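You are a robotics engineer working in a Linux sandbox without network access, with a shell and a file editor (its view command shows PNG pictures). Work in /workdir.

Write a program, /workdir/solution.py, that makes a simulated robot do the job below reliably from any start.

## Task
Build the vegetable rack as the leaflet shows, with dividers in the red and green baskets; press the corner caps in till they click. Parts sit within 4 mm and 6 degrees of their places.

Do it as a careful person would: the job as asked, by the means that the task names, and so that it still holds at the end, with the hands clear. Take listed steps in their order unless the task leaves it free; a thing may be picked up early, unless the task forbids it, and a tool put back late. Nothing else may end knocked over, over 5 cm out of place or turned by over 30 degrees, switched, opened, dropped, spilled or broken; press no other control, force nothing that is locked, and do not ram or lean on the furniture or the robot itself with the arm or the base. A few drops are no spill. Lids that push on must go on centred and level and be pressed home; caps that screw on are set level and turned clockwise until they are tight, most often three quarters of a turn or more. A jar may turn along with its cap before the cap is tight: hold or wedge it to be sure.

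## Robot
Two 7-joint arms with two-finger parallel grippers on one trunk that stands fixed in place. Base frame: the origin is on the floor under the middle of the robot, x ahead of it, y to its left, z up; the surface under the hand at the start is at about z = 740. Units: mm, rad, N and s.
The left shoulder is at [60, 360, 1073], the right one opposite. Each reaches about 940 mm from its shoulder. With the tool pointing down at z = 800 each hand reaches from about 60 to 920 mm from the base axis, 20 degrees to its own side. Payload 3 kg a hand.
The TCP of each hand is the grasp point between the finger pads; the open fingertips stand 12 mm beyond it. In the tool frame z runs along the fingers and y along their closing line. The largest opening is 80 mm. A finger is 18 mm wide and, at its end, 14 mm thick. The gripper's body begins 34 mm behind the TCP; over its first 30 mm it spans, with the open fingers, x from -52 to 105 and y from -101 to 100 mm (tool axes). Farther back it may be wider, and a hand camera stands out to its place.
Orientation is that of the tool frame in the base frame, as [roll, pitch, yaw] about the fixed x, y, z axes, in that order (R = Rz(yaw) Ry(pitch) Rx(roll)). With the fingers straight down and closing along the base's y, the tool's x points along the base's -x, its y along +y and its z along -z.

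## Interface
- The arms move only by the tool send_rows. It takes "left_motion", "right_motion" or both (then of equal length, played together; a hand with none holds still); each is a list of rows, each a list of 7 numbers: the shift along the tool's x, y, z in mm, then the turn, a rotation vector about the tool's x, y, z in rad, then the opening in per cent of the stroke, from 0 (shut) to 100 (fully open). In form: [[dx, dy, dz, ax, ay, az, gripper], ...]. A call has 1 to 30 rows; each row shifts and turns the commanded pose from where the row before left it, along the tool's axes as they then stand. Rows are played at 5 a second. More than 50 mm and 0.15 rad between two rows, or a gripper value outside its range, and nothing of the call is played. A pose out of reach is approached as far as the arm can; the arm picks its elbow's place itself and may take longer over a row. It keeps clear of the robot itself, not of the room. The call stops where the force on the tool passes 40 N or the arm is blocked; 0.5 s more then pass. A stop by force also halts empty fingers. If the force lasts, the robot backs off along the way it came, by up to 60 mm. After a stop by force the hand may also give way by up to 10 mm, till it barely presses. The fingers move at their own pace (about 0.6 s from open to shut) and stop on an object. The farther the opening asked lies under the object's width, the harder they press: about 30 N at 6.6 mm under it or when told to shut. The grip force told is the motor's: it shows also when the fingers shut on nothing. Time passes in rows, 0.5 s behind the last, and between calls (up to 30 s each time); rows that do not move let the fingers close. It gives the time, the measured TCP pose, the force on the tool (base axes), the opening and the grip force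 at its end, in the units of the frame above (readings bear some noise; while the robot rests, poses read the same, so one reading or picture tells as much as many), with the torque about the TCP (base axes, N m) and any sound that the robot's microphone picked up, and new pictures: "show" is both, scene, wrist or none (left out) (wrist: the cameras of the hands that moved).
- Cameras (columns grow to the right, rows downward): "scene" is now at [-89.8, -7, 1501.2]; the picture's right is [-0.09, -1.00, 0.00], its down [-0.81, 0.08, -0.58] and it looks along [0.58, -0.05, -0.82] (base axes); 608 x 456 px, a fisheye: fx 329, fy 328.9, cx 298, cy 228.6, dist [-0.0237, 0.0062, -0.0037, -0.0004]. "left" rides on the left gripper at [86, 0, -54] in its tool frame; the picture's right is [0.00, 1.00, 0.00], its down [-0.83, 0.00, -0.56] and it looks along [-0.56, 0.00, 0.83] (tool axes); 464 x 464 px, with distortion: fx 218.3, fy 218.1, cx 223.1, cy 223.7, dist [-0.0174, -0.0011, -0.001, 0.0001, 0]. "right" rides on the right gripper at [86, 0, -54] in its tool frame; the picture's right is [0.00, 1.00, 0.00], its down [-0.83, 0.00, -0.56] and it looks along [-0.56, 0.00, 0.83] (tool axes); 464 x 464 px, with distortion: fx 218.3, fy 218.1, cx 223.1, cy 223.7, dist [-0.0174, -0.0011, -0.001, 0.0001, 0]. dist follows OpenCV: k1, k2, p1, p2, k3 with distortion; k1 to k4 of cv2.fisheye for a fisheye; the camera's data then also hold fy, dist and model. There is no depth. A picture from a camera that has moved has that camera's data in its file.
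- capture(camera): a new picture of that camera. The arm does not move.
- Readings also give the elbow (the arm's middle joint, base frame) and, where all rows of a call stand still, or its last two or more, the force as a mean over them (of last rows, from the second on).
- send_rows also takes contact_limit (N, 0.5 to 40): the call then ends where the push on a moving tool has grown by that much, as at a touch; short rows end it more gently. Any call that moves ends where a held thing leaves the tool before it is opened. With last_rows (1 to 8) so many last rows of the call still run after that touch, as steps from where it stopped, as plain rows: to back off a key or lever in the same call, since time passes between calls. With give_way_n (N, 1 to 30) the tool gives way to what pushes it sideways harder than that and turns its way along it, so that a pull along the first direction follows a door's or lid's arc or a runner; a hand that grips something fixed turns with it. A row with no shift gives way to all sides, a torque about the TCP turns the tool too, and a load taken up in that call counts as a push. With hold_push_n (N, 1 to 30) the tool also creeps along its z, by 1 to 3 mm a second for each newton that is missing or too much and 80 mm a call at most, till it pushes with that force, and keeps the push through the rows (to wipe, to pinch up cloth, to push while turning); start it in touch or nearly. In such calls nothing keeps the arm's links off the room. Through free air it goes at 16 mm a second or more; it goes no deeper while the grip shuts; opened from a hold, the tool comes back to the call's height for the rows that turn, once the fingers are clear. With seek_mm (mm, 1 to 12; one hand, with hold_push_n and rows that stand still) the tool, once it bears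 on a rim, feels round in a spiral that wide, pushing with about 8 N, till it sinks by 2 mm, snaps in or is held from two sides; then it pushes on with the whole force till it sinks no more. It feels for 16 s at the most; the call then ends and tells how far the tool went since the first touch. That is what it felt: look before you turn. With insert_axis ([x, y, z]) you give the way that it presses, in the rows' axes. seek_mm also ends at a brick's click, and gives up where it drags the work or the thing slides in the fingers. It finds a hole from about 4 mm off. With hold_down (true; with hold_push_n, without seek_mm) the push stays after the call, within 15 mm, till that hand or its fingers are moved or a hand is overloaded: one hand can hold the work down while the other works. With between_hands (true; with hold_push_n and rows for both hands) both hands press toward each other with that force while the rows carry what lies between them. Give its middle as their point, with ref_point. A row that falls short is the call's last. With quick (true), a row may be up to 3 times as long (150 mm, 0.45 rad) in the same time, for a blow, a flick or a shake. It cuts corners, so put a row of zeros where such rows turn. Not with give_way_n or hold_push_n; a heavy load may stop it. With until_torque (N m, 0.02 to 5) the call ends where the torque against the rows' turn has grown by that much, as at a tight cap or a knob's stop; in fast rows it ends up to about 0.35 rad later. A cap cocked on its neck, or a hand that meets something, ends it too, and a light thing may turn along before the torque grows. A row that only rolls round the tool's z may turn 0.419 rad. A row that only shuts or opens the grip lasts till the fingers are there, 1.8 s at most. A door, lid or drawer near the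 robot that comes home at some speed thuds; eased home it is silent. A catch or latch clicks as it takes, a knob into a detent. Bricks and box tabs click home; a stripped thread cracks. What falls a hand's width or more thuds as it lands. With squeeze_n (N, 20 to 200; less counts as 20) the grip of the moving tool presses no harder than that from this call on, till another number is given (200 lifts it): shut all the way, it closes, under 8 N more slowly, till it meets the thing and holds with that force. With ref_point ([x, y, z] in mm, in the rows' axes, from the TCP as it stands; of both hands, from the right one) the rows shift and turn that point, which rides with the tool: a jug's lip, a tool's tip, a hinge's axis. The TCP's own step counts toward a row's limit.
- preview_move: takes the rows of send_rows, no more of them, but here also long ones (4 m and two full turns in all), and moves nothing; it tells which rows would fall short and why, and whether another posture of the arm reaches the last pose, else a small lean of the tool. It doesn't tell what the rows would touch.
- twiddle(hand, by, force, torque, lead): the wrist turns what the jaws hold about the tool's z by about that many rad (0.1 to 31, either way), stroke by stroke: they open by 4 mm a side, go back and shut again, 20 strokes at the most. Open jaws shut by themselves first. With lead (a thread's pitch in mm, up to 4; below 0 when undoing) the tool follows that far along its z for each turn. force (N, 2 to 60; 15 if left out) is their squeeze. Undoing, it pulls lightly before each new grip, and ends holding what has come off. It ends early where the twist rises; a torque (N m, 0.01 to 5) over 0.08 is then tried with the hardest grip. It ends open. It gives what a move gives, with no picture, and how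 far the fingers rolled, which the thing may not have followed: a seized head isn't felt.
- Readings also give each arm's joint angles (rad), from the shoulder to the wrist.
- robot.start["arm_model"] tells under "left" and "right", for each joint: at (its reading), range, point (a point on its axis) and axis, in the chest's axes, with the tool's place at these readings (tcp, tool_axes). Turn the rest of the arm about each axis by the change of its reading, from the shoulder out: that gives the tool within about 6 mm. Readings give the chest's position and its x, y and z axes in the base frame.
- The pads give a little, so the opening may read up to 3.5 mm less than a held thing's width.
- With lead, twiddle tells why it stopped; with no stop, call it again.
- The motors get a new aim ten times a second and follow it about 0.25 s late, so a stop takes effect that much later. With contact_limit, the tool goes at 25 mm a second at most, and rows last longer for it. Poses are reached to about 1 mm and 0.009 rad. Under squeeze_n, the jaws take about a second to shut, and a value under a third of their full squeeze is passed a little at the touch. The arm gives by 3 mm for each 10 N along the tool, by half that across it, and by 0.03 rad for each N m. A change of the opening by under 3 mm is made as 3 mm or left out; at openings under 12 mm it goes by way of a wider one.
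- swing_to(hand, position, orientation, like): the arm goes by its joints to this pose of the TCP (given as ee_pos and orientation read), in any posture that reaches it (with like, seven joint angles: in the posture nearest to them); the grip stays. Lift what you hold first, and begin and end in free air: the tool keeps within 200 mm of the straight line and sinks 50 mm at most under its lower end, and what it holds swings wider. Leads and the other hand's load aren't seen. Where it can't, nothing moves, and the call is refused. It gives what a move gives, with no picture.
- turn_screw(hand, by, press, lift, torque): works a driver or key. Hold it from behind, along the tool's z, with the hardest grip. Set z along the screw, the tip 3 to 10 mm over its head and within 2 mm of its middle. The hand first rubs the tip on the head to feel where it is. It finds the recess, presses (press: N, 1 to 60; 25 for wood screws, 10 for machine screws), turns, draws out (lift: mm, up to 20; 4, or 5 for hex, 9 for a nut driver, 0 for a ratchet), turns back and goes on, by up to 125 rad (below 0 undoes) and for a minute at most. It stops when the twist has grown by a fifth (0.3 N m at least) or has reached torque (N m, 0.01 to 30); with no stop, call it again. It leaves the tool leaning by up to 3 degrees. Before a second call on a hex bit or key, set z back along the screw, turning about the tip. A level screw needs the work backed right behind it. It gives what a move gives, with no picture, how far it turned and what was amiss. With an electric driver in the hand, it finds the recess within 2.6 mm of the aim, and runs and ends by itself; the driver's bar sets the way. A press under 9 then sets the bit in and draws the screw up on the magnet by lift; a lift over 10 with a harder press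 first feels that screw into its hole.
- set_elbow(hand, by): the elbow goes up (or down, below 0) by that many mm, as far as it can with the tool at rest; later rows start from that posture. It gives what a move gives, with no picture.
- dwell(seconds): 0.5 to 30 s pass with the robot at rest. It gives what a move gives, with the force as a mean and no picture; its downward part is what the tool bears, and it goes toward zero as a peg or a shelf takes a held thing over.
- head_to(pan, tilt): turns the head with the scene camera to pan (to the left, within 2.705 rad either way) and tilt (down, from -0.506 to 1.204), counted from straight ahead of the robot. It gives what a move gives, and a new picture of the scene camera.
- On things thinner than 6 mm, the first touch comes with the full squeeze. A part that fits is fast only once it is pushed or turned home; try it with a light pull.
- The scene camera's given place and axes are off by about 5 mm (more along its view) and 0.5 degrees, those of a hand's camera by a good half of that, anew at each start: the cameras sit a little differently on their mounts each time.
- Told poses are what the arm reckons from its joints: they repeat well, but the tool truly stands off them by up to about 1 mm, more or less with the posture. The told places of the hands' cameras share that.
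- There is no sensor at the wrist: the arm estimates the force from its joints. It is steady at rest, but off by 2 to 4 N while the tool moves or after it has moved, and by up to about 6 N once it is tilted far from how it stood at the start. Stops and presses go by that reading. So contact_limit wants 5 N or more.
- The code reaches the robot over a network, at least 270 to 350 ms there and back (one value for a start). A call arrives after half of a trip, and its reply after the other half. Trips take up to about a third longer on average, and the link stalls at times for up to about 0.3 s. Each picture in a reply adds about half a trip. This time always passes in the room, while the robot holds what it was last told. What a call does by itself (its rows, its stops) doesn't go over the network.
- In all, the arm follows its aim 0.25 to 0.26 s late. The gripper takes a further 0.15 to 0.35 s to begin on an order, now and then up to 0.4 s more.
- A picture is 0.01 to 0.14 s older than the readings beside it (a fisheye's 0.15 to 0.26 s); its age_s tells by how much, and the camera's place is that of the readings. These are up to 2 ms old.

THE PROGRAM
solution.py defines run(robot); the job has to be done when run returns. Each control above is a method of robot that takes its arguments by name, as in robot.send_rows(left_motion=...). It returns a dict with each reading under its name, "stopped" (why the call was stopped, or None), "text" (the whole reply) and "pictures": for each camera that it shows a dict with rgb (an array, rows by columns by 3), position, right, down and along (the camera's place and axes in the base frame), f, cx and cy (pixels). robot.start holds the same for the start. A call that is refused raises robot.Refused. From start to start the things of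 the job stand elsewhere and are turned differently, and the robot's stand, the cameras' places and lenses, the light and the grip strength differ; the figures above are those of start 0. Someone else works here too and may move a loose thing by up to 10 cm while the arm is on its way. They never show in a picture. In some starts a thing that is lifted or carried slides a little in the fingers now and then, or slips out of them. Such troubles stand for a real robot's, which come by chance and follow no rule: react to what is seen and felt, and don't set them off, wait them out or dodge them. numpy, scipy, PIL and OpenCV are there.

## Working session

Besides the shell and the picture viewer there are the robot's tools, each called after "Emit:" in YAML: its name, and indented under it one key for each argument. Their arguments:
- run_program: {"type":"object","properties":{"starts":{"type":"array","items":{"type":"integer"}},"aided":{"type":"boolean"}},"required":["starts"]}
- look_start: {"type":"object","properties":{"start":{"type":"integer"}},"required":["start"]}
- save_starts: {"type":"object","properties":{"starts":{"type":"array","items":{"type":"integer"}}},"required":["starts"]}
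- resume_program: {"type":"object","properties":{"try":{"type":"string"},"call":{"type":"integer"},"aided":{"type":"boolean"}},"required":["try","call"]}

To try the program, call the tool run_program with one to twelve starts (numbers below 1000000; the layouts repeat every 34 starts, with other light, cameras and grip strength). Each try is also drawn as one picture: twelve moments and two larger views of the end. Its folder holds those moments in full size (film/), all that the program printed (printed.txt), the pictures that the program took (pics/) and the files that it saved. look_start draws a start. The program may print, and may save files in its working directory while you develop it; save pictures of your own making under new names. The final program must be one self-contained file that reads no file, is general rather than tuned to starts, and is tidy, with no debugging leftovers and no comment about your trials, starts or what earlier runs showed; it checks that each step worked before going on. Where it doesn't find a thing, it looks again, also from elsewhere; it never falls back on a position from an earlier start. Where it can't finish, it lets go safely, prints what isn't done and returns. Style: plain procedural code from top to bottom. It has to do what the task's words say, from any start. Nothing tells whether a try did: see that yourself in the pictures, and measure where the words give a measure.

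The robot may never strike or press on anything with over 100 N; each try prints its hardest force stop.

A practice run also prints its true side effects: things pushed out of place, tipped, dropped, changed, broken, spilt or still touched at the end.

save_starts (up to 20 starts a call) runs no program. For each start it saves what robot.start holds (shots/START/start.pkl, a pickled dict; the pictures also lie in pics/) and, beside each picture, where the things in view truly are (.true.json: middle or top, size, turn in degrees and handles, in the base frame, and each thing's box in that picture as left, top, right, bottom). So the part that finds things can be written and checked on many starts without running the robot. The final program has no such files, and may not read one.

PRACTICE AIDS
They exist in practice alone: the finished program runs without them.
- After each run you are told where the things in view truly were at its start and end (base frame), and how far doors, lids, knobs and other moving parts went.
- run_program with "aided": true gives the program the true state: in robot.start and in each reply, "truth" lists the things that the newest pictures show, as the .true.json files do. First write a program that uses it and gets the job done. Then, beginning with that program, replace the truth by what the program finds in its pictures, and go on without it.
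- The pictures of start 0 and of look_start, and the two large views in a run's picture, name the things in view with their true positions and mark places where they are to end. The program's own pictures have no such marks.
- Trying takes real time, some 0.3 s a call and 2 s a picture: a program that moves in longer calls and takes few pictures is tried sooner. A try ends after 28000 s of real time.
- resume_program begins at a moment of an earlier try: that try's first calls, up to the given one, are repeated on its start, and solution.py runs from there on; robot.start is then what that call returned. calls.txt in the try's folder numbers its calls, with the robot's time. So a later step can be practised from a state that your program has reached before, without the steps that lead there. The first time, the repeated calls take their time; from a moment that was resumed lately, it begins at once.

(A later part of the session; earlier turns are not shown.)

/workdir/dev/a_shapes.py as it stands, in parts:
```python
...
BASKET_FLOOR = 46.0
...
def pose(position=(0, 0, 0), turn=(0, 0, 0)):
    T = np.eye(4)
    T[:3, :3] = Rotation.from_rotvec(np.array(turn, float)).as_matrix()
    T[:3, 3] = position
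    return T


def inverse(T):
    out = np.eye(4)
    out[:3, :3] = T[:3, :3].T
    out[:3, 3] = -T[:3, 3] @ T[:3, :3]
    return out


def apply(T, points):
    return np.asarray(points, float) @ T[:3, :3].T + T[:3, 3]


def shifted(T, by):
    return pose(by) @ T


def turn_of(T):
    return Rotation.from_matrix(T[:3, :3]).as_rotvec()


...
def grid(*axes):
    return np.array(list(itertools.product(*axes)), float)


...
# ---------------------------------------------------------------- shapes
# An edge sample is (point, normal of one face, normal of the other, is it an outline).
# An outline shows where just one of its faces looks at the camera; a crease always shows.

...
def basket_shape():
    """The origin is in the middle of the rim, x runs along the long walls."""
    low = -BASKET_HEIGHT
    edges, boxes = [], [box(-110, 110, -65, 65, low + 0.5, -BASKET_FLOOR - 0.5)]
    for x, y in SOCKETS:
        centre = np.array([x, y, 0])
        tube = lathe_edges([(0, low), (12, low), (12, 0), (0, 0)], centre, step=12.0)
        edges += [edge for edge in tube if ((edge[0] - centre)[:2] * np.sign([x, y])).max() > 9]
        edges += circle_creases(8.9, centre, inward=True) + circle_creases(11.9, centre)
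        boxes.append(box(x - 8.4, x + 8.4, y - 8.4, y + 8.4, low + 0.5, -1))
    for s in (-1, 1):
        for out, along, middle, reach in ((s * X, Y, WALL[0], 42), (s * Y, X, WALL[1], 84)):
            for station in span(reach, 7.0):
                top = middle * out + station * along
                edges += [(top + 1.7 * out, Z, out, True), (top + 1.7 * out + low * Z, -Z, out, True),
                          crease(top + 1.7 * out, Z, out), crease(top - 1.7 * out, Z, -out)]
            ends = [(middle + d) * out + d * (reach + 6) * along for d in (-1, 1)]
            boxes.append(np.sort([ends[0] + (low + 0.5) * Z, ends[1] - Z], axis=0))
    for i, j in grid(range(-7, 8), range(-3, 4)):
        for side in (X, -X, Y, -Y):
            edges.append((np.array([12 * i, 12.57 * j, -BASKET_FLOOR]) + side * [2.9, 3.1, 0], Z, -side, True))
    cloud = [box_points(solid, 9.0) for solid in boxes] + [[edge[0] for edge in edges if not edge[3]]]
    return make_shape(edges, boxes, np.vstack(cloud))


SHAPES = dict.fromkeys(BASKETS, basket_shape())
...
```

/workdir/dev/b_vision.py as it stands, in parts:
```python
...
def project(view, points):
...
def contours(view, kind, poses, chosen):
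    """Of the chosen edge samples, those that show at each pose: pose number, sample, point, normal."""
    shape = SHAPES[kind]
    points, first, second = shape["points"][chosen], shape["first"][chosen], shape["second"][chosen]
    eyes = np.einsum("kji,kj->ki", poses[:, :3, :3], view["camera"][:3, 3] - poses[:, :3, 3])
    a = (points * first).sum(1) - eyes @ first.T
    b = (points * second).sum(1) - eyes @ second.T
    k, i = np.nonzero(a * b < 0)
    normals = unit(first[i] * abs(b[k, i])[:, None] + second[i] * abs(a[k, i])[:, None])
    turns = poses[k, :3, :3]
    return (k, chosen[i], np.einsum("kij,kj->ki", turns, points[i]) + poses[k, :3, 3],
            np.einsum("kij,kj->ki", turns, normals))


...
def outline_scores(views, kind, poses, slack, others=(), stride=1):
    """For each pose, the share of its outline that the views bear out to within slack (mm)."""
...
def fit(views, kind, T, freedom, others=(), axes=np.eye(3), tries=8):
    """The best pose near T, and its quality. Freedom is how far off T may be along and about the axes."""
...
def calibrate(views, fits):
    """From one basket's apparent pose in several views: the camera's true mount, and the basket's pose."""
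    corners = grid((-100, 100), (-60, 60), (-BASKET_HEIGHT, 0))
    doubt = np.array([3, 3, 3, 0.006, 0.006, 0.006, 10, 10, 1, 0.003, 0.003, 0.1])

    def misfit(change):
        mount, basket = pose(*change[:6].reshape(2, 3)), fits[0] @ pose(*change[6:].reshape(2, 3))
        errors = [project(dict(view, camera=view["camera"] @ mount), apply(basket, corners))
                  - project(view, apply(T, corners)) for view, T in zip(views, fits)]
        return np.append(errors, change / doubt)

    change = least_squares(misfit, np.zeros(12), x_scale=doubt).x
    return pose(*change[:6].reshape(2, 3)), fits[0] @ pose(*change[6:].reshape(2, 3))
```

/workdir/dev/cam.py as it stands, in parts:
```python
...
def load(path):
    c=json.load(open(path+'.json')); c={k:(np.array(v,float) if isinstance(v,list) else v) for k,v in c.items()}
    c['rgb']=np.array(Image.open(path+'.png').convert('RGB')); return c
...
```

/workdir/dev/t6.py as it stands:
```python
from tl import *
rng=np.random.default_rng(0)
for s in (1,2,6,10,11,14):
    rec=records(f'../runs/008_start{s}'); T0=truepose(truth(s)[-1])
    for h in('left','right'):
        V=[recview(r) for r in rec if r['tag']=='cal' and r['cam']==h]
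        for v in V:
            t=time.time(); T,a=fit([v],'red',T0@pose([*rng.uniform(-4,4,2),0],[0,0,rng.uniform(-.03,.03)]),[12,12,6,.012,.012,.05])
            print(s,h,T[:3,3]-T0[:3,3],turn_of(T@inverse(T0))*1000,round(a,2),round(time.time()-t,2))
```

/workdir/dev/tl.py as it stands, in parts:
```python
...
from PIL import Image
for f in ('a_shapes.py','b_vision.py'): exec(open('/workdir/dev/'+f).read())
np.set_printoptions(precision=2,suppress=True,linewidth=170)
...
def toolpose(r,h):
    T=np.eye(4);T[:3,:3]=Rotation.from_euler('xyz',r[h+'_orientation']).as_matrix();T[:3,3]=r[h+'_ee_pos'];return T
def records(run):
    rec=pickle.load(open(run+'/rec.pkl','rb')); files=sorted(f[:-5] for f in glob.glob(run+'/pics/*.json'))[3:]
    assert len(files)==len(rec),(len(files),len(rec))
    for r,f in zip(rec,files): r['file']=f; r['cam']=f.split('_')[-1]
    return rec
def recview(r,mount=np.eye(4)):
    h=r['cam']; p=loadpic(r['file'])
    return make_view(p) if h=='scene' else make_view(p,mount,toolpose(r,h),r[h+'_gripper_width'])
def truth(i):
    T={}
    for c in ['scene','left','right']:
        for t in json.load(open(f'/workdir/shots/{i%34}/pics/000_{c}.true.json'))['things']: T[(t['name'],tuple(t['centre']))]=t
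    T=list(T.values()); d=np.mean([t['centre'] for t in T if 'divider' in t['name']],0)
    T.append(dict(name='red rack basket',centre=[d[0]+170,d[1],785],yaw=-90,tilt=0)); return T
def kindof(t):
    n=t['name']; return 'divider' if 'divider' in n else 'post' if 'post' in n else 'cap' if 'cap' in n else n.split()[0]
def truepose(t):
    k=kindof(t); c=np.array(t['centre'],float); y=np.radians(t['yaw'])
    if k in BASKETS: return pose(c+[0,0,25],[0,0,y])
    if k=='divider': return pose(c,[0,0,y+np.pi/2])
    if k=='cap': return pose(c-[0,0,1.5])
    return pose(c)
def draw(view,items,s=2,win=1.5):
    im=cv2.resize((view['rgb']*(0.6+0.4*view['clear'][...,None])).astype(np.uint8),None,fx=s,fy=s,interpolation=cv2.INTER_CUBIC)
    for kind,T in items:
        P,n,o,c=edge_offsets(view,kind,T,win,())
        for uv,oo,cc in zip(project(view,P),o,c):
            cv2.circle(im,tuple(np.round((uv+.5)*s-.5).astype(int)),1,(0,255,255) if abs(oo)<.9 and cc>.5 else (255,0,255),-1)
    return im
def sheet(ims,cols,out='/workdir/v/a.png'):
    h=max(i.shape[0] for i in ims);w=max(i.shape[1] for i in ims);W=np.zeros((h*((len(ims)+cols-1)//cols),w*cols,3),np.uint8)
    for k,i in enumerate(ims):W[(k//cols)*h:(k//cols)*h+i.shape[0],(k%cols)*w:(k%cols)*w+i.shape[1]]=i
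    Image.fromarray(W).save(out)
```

View /workdir/v/a.png

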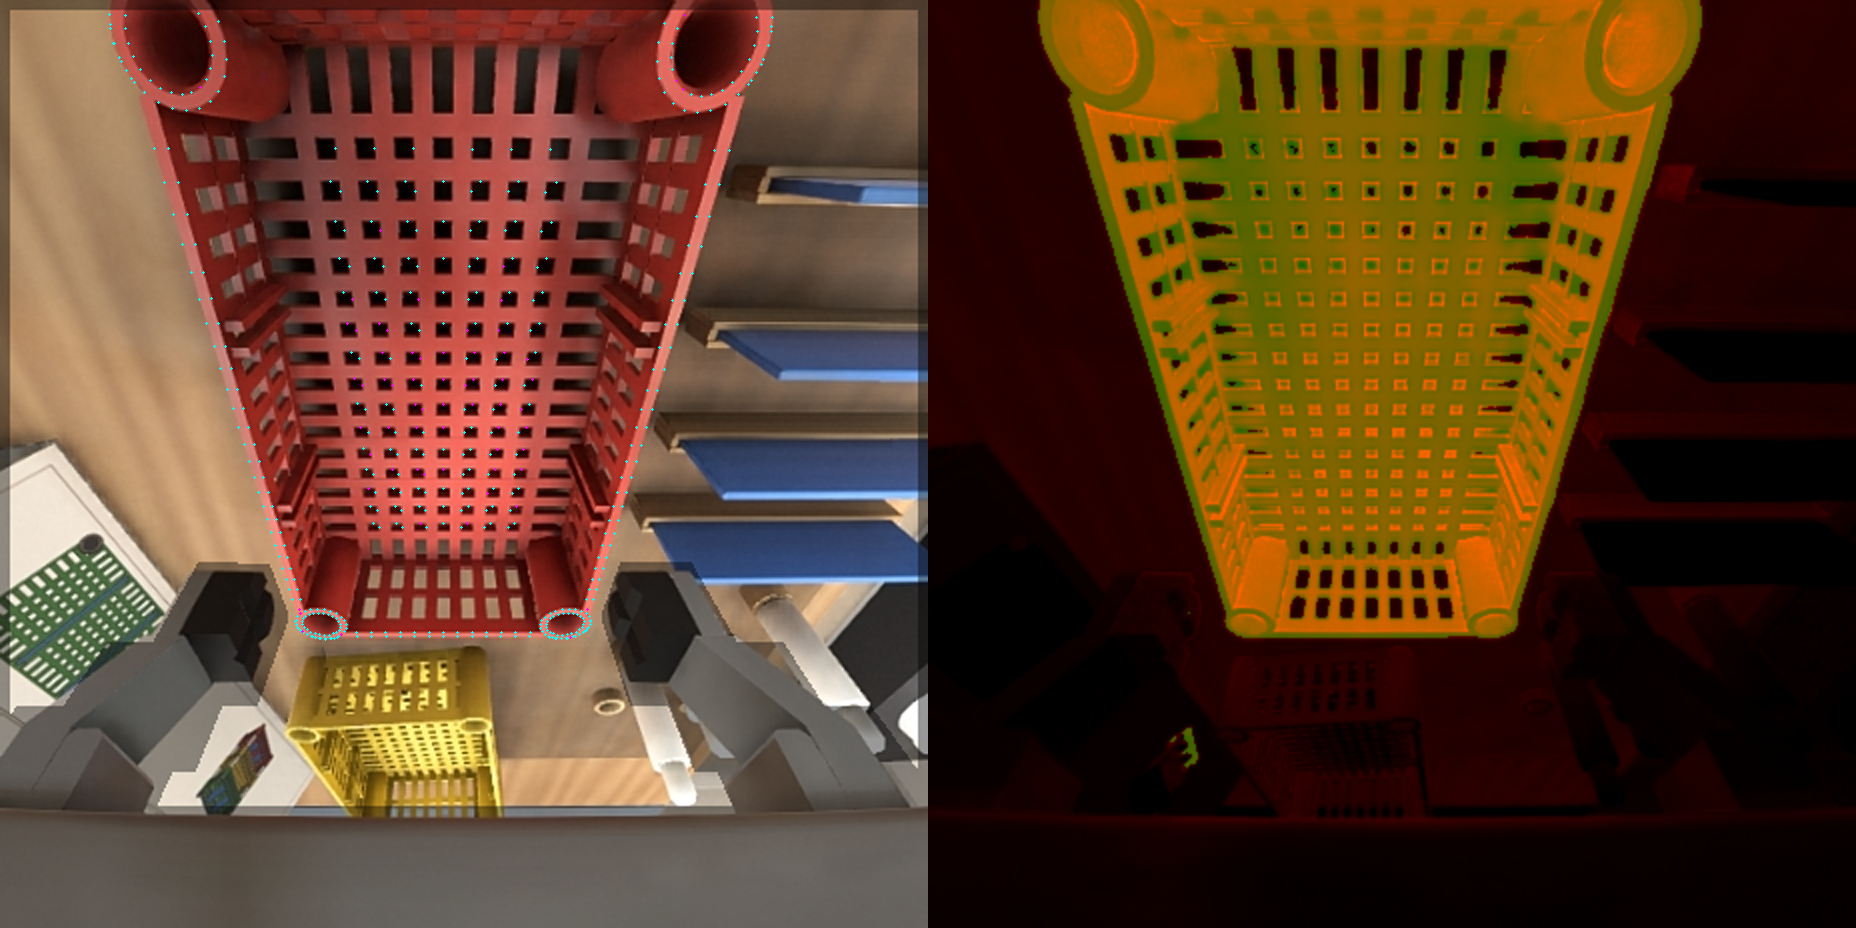

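```bash
cd /workdir/dev; python3 - <<'E'
s=open('a_shapes.py').read()
s=s.replace("side * [2.9, 3.1, 0], Z, -side, True))","side * [2.9, 3.1, 0], Z, -side, False))")
s=s.replace('''# An edge sample is (point, normal of one face, normal of the other, is it an outline).
# An outline shows where just one of its faces looks at the camera; a crease always shows.''','''# An edge sample is (point, normal of one face, normal of the other, is it on the outline).
# It shows where just one of its faces looks at the camera; a crease always shows.''')
open('a_shapes.py','w').write(s)
s=open('b_vision.py').read()
s=s.replace('''    shape = SHAPES[kind]
    chosen = np.flatnonzero(shape["outline"] & ((shape["points"][:, 2] != -BASKET_FLOOR) | (slack < 2.5)))[::stride]
''','''    chosen = np.flatnonzero(SHAPES[kind]["outline"])[::stride]
''')
open('b_vision.py','w').write(s)
E
python3 t6.py | awk '{print $1,$2,$(NF-1),$NF}' | paste - - - 
```

```text
1 left 0.96 0.21	1 left 0.98 0.19	1 left 0.98 0.19
1 right 0.97 0.2	1 right 0.97 0.2	1 right 0.98 0.19
2 left 0.96 0.19	2 left 0.93 0.2	2 left 0.99 0.19
2 right 0.96 0.2	2 right 0.87 0.21	2 right 0.99 0.19
6 left 0.94 0.2	6 left 0.97 0.19	6 left 0.98 0.18
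6 right 0.97 0.19	6 right 0.97 0.18	6 right 0.99 0.18
10 left 0.98 0.19	10 left 0.98 0.19	10 left 0.99 0.18
10 right 0.98 0.19	10 right 0.98 0.18	10 right 0.97 0.17
11 left 0.97 0.19	11 left 0.99 0.19	11 left 0.98 0.18
11 right 0.96 0.19	11 right 0.96 0.19	11 right 0.98 0.18
14 left 0.97 0.19	14 left 0.98 0.19	14 left 0.99 0.18
14 right 0.97 0.2	14 right 0.98 0.19	14 right 0.97 0.18
```

```bash
cd /workdir/dev; cat > t5.py <<'E'
from tl import *
M={}
for s in (1,2,6,10,11,14):
    rec=records(f'../runs/008_start{s}'); T0=truepose(truth(s)[-1])
    for h in('left','right'):
        V=[recview(r) for r in rec if r['tag']=='cal' and r['cam']==h]
        F=[fit([v],'red',T0,[12,12,6,.012,.012,.05])[0] for v in V]
        m,T=calibrate(V,F)
        M[s,h]=m
        res=[np.abs(project(dict(v,camera=v['camera']@m),apply(T,grid((-100,100),(-60,60),(-50,0))))-project(v,apply(f,grid((-100,100),(-60,60),(-50,0))))).max() for v,f in zip(V,F)]
        e=inverse(T0)@T; print(s,h,'mount',m[:3,3],turn_of(m)*1000,'basket',T[:3,3]-T0[:3,3],turn_of(e)*1000,np.array(res))
pickle.dump(M,open('mounts.pkl','wb'))
E
python3 t5.py
cat > t8.py <<'E'
from tl import *
import collections
M=pickle.load(open('mounts.pkl','rb')); rng=np.random.default_rng(1)
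FREE=dict(post=[8,8,.6,.004,.004,1e-4],cap=[8,8,.6,.004,.004,1e-4],divider=[8,8,.6,.02,.004,.06],yellow=[10,10,1,.01,.01,.06],green=[10,10,1,.01,.01,.06])
HELD=dict(post=[8,1,8,.01,.15,1e-4],cap=[6,1,6,.01,.2,1e-4],divider=[8,1,8,.01,.1,.01],yellow=[8,1,6,.02,.05,.01],green=[8,1,6,.02,.05,.01])
E=collections.defaultdict(list)
for s in (1,2,6,10,11,14):
    for r in records(f'../runs/008_start{s}'):
        w=r['tag'].split()
        if w[0] not in('pre','hover'): continue
        k=w[1];h=r['cam'];tool=toolpose(r,h); v=recview(r,M[s,h])
        c=[t for t in r['truth'] if kindof(t)==k]
        if not c: continue
        t=min(c,key=lambda t:np.linalg.norm(np.array(t['centre'])-tool[:3,3])); T0=truepose(t)
        if np.linalg.norm((T0[:3,3]-tool[:3,3]))>130: continue
        others=[dict(kind=kindof(o),pose=truepose(o)) for o in r['truth'] if o is not t and kindof(o) in SHAPES]
        if w[0]=='pre': T,q=fit([v],k,shifted(T0,[*rng.uniform(-5,5,2),0]),FREE[k],others)
        else: T,q=fit([v],k,T0@pose([0,0,0]) if 0 else shifted(T0,tool[:3,:3]@[rng.uniform(-4,4),0,rng.uniform(-4,4)]),HELD[k],(),tool[:3,:3])
        o=outline_scores([v],k,T[None],1.5,others if w[0]=='pre' else ())[0]
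        e=np.r_[tool[:3,:3].T@(T[:3,3]-T0[:3,3]),tool[:3,:3].T@turn_of(T@inverse(T0))*57.3,q,o,t['tilt']]
        E[r['tag']].append(e)
        if abs(e[:3]).max()>2 or q<.6: print(s,r['tag'],os.path.basename(r['file']),e)
for k,e in E.items():
    e=np.array(e);print(k,len(e),'\n  mean',e.mean(0),'\n  std ',e.std(0),'\n  minq',e[:,6:8].min(0))
E
python3 t8.py
```

```text
1 left mount [0.51 1.21 2.08] [ 1.51 -3.02 -1.94] basket [-0.78  0.21  0.49] [-1.54  4.98 -1.71] [0.37 0.48 0.82]
1 right mount [-2.   -2.55 -2.18] [-1.07 -0.67 -4.59] basket [-0.18  0.82 -0.46] [5.27 4.16 1.58] [0.64 0.63 0.36]
2 left mount [ 0.77 -1.65 -0.61] [ 1.68 -1.82 -0.  ] basket [-0.17 -0.65 -0.6 ] [-0.52  1.06 -4.63] [0.23 0.45 0.47]
2 right mount [ 1.11 -0.12  0.44] [-1.2   0.89 -1.16] basket [ 0.67 -0.61  0.95] [-1.09  0.62 -2.21] [0.47 0.32 0.44]
6 left mount [ 0.22 -1.66  0.97] [ 0.57 -2.98  6.33] basket [ 0.64 -0.1   2.39] [  4.98  -2.45 -10.6 ] [0.94 0.44 1.09]
6 right mount [-0.44 -1.44  0.34] [-1.38 -1.46  0.02] basket [ 0.94 -0.84 -1.65] [-2.63  3.82 -7.41] [0.45 0.41 0.35]
10 left mount [ 0.72 -1.74 -4.19] [-0.72  3.83 -3.32] basket [-0.9   0.28 -3.11] [-3.55 -2.51  1.32] [0.66 0.3  1.14]
10 right mount [0.6  3.01 1.48] [-1.09  2.99 -3.45] basket [ 0.08  1.37 -1.87] [-3.31 -0.61  3.86] [0.4  0.33 0.43]
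11 left mount [0.37 2.59 0.96] [-0.91 -1.66  1.62] basket [ 0.42  0.63 -0.14] [-1.42 -0.74  4.38] [0.3  0.09 0.33]
11 right mount [ 1.2  -2.63 -1.37] [-0.75  1.77  1.07] basket [ 0.28 -0.78 -0.6 ] [-1.39 -0.68 -5.7 ] [0.38 0.35 0.49]
14 left mount [-1.24 -1.98 -1.31] [ 1.28 -1.74  2.42] basket [-0.13  0.07 -0.27] [ 3.34 -6.2  -5.32] [0.54 0.44 0.49]
14 right mount [1.34 1.74 1.94] [-1.89  1.65  1.37] basket [-0.59  0.37 -1.08] [-5.18 -1.84 -3.3 ] [0.25 0.39 0.27]
1 hover divider 032_right [ 2.28  0.73 -4.85  0.   -1.52  0.05  1.    0.65  0.  ]
1 hover divider 046_right [ 3.84  0.73 -6.44  0.02 -3.53  0.24  0.94  0.67  0.  ]
1 hover post 060_right [ 1.74  0.2   2.1   0.01 -3.32 -0.    0.68  0.65  0.  ]
1 hover post 075_right [ 2.92  0.54 -4.21  0.01  0.53  0.    0.7   0.67  0.  ]
1 hover post 093_left [ 2.35 -0.1  -4.34  0.01  1.4  -0.    0.74  0.56  0.  ]
1 hover post 106_left [ 0.96 -0.08 -4.06 -0.    3.37  0.    0.69  0.55  1.  ]
1 hover post 132_left [-0.52 -0.4   2.51 -0.07 -0.72  0.    0.71  0.47  0.  ]
1 hover post 145_left [ 1.42  0.3  -3.53  0.05  2.83  0.    0.69  0.49  1.  ]
1 hover post 160_right [ 2.69  0.29 -4.7   0.    1.79  0.    0.66  0.56  0.  ]
1 hover post 172_right [-2.62  0.33  4.23  0.08 -0.22  0.    0.64  0.63  0.  ]
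1 hover divider 196_right [ 3.6   0.34 -6.02 -0.05 -5.72  0.21  0.87  0.74  0.  ]
1 hover divider 208_right [ 3.5  -0.01 -8.32 -0.11 -4.23  0.19  0.89  0.7   0.  ]
2 pre divider 023_right [-2.11 -0.55  0.05 -0.12  0.    0.21  0.9   0.83  0.  ]
2 hover divider 030_right [ 0.54 -0.03 -4.23  0.06 -0.84  0.05  0.98  0.63  0.  ]
2 pre divider 037_right [-2.3  -0.51  0.05  0.01  0.    0.    0.95  0.83  0.  ]
2 hover divider 044_right [ 0.88 -0.48 -3.79  0.01 -0.82  0.03  0.98  0.65  0.  ]
2 hover post 059_right [-0.97 -0.79 -3.6   0.03  3.27  0.    0.7   0.51  0.  ]
2 hover post 073_right [-1.01 -0.61 -4.3   0.02  4.09  0.    0.7   0.6   0.  ]
2 hover post 090_left [ 4.17  0.12 -5.33 -0.05 -0.8   0.    0.56  0.27  1.  ]
2 hover post 103_left [ 5.03  0.02 -8.81 -0.03  0.98 -0.    0.58  0.6   1.  ]
2 hover post 129_left [ 2.91 -0.29 -4.78 -0.05  1.32 -0.    0.62  0.09  1.  ]
2 hover post 142_left [ 1.32  0.28  4.65 -0.08 -5.99  0.    0.54  0.5   1.  ]
2 hover post 157_right [-1.82 -0.52  3.02  0.11 -0.38  0.    0.66  0.41  0.  ]
2 hover post 169_right [-1.49 -0.36  2.44 -0.06 -0.63  0.    0.62  0.52  0.  ]
2 pre divider 186_right [-2.35 -0.87  0.04  0.09  0.    0.    0.84  0.82  0.  ]
2 hover divider 193_right [ 1.07 -0.21 -5.61 -0.02 -0.72  0.07  0.93  0.62  0.  ]
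2 pre divider 199_right [ 3.97 -0.74  0.    0.16 -0.    0.19  0.9   0.59  0.  ]
2 hover divider 205_right [ 1.8  -0.07 -6.91 -0.01 -1.35  0.02  0.85  0.64  0.  ]
2 hover cap 223_left [-2.53 -0.52  1.94 -0.03  0.02  0.    0.85  0.27  0.  ]
6 pre divider 023_right [-5.62 -0.84  0.01  0.15 -0.    0.2   0.76  0.82  0.  ]
6 hover divider 045_right [-0.54 -0.77  7.69 -0.05 -6.41 -0.15  0.76  0.71  0.  ]
6 hover post 059_right [-1.   -1.07 -1.73  0.17  3.15  0.    0.5   0.47  1.  ]
6 hover post 073_right [-3.58 -0.88  5.44  0.01 -1.13 -0.    0.49  0.71  1.  ]
6 pre post 083_left [ 1.75  2.18 -0.2  -0.    0.   -0.    0.49  0.35  0.  ]
6 pre post 097_left [ 2.24  2.08 -0.29 -0.    0.    0.    0.52  0.34  0.  ]
6 hover post 104_left [ 3.82  0.27 -4.28  0.05 11.36  0.    0.58  0.81  0.  ]
6 pre yellow 110_left [ 0.13  0.65 -2.61 -0.   -0.17  0.77  0.96  0.83  0.  ]
6 pre post 123_left [-6.6   1.37  0.38  0.    0.   -0.    0.55  0.49  0.  ]
6 pre post 136_left [ 3.43  1.03 -0.33  0.    0.   -0.    0.52  0.13  0.  ]
6 hover post 158_right [ 3.5  -0.52 -4.78  0.04  0.39 -0.    0.32  0.5   1.  ]
6 hover post 170_right [ 0.72 -0.64 -3.    0.13  1.98  0.    0.51  0.57  2.  ]
6 hover green 182_right [-1.37 -0.54  4.92  1.23  2.95  0.27  0.37  0.39  0.  ]
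6 hover divider 194_right [-1.31 -0.79  4.2  -0.06 -2.38 -0.09  0.77  0.64  0.  ]
6 hover divider 206_right [-0.58 -0.5   7.33 -0.09 -6.07 -0.01  0.83  0.67  0.  ]
6 pre cap 215_left [-2.04  7.71 -0.47 -0.   -0.    0.    0.51  0.55  0.  ]
10 pre divider 024_right [ 2.08  1.39 -0.03  0.06 -0.   -0.22  0.99  0.73  0.  ]
10 pre divider 038_right [ 2.19  1.48 -0.   -0.1   0.   -0.26  0.95  0.72  0.  ]
10 hover divider 046_right [-4.97  0.82  7.42  0.06  6.58  0.02  0.37  0.65  0.  ]
10 hover post 060_right [-9.2   0.58 10.1   0.02  5.16  0.    0.48  0.49  1.  ]
10 hover post 074_right [ 1.39  1.14  6.8  -0.09 -6.    0.01  0.58  0.8   0.  ]
10 hover post 092_left [-0.26  0.43 -2.18 -0.08  5.75 -0.    0.55  0.48  1.  ]
10 pre post 098_left [ 2.67  0.3   0.07  0.   -0.01  0.    0.68  0.68  0.  ]
10 hover post 105_left [ 2.67  0.59  3.86 -0.05 -4.25  0.    0.6   0.61  1.  ]
10 pre yellow 112_left [-0.23 -1.45  2.92  0.52  0.09  0.2   0.98  0.81  0.  ]
10 hover yellow 118_left [-0.01  0.48  2.84  0.74 -0.45  0.26  0.91  0.41  0.  ]
10 pre post 124_left [ 3.04  0.25  0.02 -0.    0.    0.    0.79  0.67  0.  ]
10 hover post 131_left [-2.21  0.29  6.99  0.01 -0.38 -0.    0.59  0.28  0.  ]
10 pre post 137_left [ 3.22 -0.19 -0.01  0.    0.01 -0.    0.73  0.55  0.  ]
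10 hover post 144_left [ 0.34 -0.33 -3.33  0.06  5.01  0.    0.64  0.5   0.  ]
10 hover post 158_right [ 0.67  0.76  5.7  -0.08 -4.93  0.01  0.6   0.71  1.  ]
10 hover post 171_right [ 5.41  0.19  2.93  0.02 -9.28 -0.    0.34  0.54  1.  ]
10 pre divider 201_right [ 2.07  1.08  0.02  0.11  0.   -0.21  0.91  0.73  0.  ]
10 hover divider 207_right [-5.19  0.65 11.43  0.09 -1.89  0.11  0.31  0.59  0.  ]
10 hover cap 225_left [-1.24  0.29  3.66  0.02  0.52  0.    0.83  0.21  0.  ]
11 pre divider 024_right [-5.38 -1.53 -0.02  0.   -0.   -0.85  0.66  0.48  0.  ]
11 hover divider 031_right [ 1.48 -0.22 -6.06 -0.01 -1.17 -0.18  0.78  0.64  0.  ]
11 hover post 061_right [-0.67 -0.75  3.35 -0.02 -2.33 -0.    0.64  0.6   0.  ]
11 hover post 075_right [ 1.83 -0.54 -5.    0.    2.82  0.    0.64  0.58  0.  ]
11 hover post 092_left [-0.92  0.36 -3.3  -0.08  4.98 -0.    0.59  0.17  0.  ]
11 hover post 131_left [ 0.53  0.3  -8.66  0.01  6.87  0.    0.45  0.14  1.  ]
11 hover post 144_left [ 4.48  0.22 -3.06  0.07 -3.5  -0.    0.54  0.16  1.  ]
11 hover post 159_right [ 0.86 -0.37  2.49  0.07 -3.5  -0.    0.6   0.4   0.  ]
11 hover post 172_right [ 1.06 -0.3  -2.48  0.03  2.2  -0.    0.54  0.45  0.  ]
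11 hover green 183_right [-1.25 -0.72  2.55  0.74  0.23  0.22  0.79  0.54  0.  ]
11 hover divider 195_right [ 1.13 -0.76  4.59  0.04 -5.07 -0.16  0.8   0.58  0.  ]
14 pre divider 023_right [ 2.84  0.26 -0.03 -0.05 -0.    0.11  0.89  0.79  0.  ]
14 hover divider 031_right [ 0.61  0.59 -2.11  0.05  2.86  0.37  0.98  0.94  0.  ]
14 hover divider 045_right [ 1.17  0.56 -4.23  0.05 -0.52  0.22  0.98  0.82  0.  ]
14 hover post 059_right [-6.06  0.28  7.01  0.02  4.79  0.    0.64  0.6   1.  ]
14 hover post 074_right [ 1.47 -0.18  2.6   0.1  -3.04 -0.    0.62  0.7   1.  ]
14 hover post 091_left [-1.45  0.22  3.61  0.14 -0.42 -0.    0.66  0.57  0.  ]
14 hover post 105_left [-0.17  0.2  -3.38  0.01  3.39  0.    0.66  0.58  0.  ]
14 hover post 130_left [ 2.72  0.03  1.66  0.08 -4.54 -0.    0.53  0.3   1.  ]
14 hover post 143_left [ 3.12  0.21 -4.33  0.05 -0.12 -0.    0.73  0.54  0.  ]
14 hover post 157_right [ 1.79  0.17  2.95  0.07 -2.71 -0.    0.61  0.46  1.  ]
14 hover post 170_right [ 1.75 -0.23  3.19  0.08 -3.41 -0.    0.55  0.58  1.  ]
14 hover green 181_right [-10.04   0.46  -1.11  -0.9   -2.15  -0.07   0.61   0.41   0.  ]
14 pre divider 187_right [-3.08  0.04 -0.    0.07 -0.   -0.01  0.79  0.85  0.  ]
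14 hover divider 194_right [ 1.1   0.3  -3.78 -0.04 -0.51  0.22  0.95  0.67  0.  ]
14 pre divider 199_right [ 5.42  0.02  0.    0.23 -0.    0.41  0.9   0.74  0.  ]
pre divider 24 
  mean [0.36 0.09 0.   0.1  0.   0.09 0.89 0.73 0.  ] 
  std  [2.64 0.91 0.03 0.2  0.   0.3  0.07 0.12 0.  ] 
  minq [0.66 0.38]
hover divider 23 
  mean [ 0.38  0.02 -0.8  -0.   -1.39  0.05  0.84  0.68  0.  ] 
  std  [2.18 0.57 5.45 0.06 2.89 0.15 0.17 0.11 0.  ] 
  minq [0.31 0.55]
pre post 48 
  mean [ 0.32  0.27  0.01  0.   -0.    0.    0.79  0.64  0.  ] 
  std  [1.51 0.83 0.11 0.01 0.01 0.   0.1  0.12 0.  ] 
  minq [0.49 0.13]
hover post 45 
  mean [ 0.68 -0.01 -0.17  0.02  0.29  0.    0.6   0.51  0.53] 
  std  [2.73 0.46 4.55 0.06 3.95 0.   0.09 0.16 0.54] 
  minq [0.32 0.09]
pre yellow 6 
  mean [-0.03 -0.21 -0.18  0.06 -0.05  0.26  0.97  0.8   0.  ] 
  std  [0.55 0.71 1.64 0.23 0.13 0.33 0.01 0.08 0.  ] 
  minq [0.95 0.64]
hover yellow 5 
  mean [ 0.11  0.23  0.45  0.33 -0.52  0.21  0.9   0.47  0.  ] 
  std  [0.65 0.66 1.36 0.25 0.38 0.28 0.1  0.05 0.  ] 
  minq [0.71 0.41]
pre green 6 
  mean [ 0.12 -0.18  0.73 -0.07  0.03  0.26  0.96  0.8   0.  ] 
  std  [0.91 0.93 0.59 0.1  0.16 0.29 0.01 0.09 0.  ] 
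  minq [0.95 0.66]
hover green 6 
  mean [-2.48 -0.11  1.1   0.2   0.26  0.09  0.7   0.47  0.  ] 
  std  [3.42 0.49 2.1  0.8  1.49 0.16 0.17 0.06 0.  ] 
  minq [0.37 0.39]
pre cap 10 
  mean [-0.19  0.75 -0.   -0.    0.    0.    0.76  0.72  0.  ] 
  std  [0.79 2.34 0.15 0.   0.   0.   0.1  0.11 0.  ] 
  minq [0.51 0.48]
hover cap 8 
  mean [-0.88 -0.07  0.92 -0.    0.79  0.    0.82  0.12  0.38] 
  std  [1.1  0.44 1.3  0.02 1.37 0.   0.07 0.11 0.99] 
  minq [ 0.7  -0.03]
```

```bash
cd /workdir/dev; sed -i 's/doubt = np.array(\[3, 3, 3, 0.006, 0.006, 0.006, 10, 10, 1, 0.003, 0.003, 0.1\])/doubt = np.array([3, 3, 3, 0.006, 0.006, 0.006, 10, 10, 0.1, 0.0003, 0.0003, 0.1])/' b_vision.py; python3 t5.py; cat > t7.py <<'E'
from tl import *
M=pickle.load(open('mounts.pkl','rb'))
ims=[]
for s,f in ((14,'031'),(14,'059'),(14,'224'),(1,'060'),(2,'129'),(14,'023'),(14,'051'),(14,'215')):
    r=[r for r in records(f'../runs/008_start{s}') if os.path.basename(r['file']).startswith(f)][0]
    k=r['tag'].split()[1];h=r['cam'];tool=toolpose(r,h); v=recview(r,M[s,h])
    t=min([t for t in r['truth'] if kindof(t)==k],key=lambda t:np.linalg.norm(np.array(t['centre'])-tool[:3,3]))
    im=draw(v,[(k,truepose(t))],3)
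    ims.append(im[300:1250,480:900])
sheet(ims,4)
E
python3 t7.py
```

```text
1 left mount [0.5  1.99 1.14] [ 2.75 -2.28 -1.57] basket [-0.65  0.19  1.66] [-1.52  7.18 -1.54] [0.73 0.65 1.49]
1 right mount [-2.05 -2.77 -2.08] [-1.81 -0.27 -4.43] basket [-0.23  0.76 -0.59] [5.8  5.48 1.72] [0.63 0.73 0.37]
2 left mount [ 0.78 -1.31 -1.11] [ 1.97 -1.55  0.19] basket [-0.13 -0.62  0.02] [-0.03  1.78 -4.63] [0.32 0.53 0.79]
2 right mount [ 1.03  0.17 -0.04] [-1.04  1.06 -1.03] basket [ 0.73 -0.67  1.53] [-1.42  1.02 -2.22] [0.61 0.4  0.67]
6 left mount [ 0.33 -1.17 -0.05] [ 0.2  -3.2   6.43] basket [0.7  0.01 3.62] [  5.9   -3.14 -10.84] [0.88 0.53 1.11]
6 right mount [-0.64 -1.1  -0.43] [-1.69 -0.72  0.37] basket [ 1.01 -1.01 -0.73] [-3.    5.83 -7.26] [0.9  0.62 0.83]
10 left mount [ 0.54 -3.09 -2.19] [-1.87  3.63 -3.28] basket [-1.15  0.1  -5.57] [-3.3  -3.19  1.11] [1.43 0.46 2.2 ]
10 right mount [0.66 2.85 1.92] [-0.79  2.92 -3.48] basket [ 0.06  1.45 -2.39] [-4.08 -1.11  3.81] [0.44 0.43 0.51]
11 left mount [0.32 2.19 1.6 ] [-1.19 -1.77  1.6 ] basket [ 0.36  0.58 -0.92] [-1.63 -0.99  4.33] [0.42 0.15 0.7 ]
11 right mount [ 1.17 -2.35 -1.77] [-0.45  1.71  1.07] basket [ 0.33 -0.81 -0.12] [-1.54 -0.88 -5.75] [0.49 0.39 0.71]
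14 left mount [-1.23 -2.26 -1.12] [ 0.5  -1.96  2.37] basket [-0.2   0.1  -0.52] [ 4.31 -7.13 -5.45] [0.55 0.51 0.56]
14 right mount [1.27 2.06 1.56] [-1.32  1.81  1.58] basket [-0.49  0.33 -0.61] [-6.42 -1.72 -3.43] [0.48 0.52 0.46]
```

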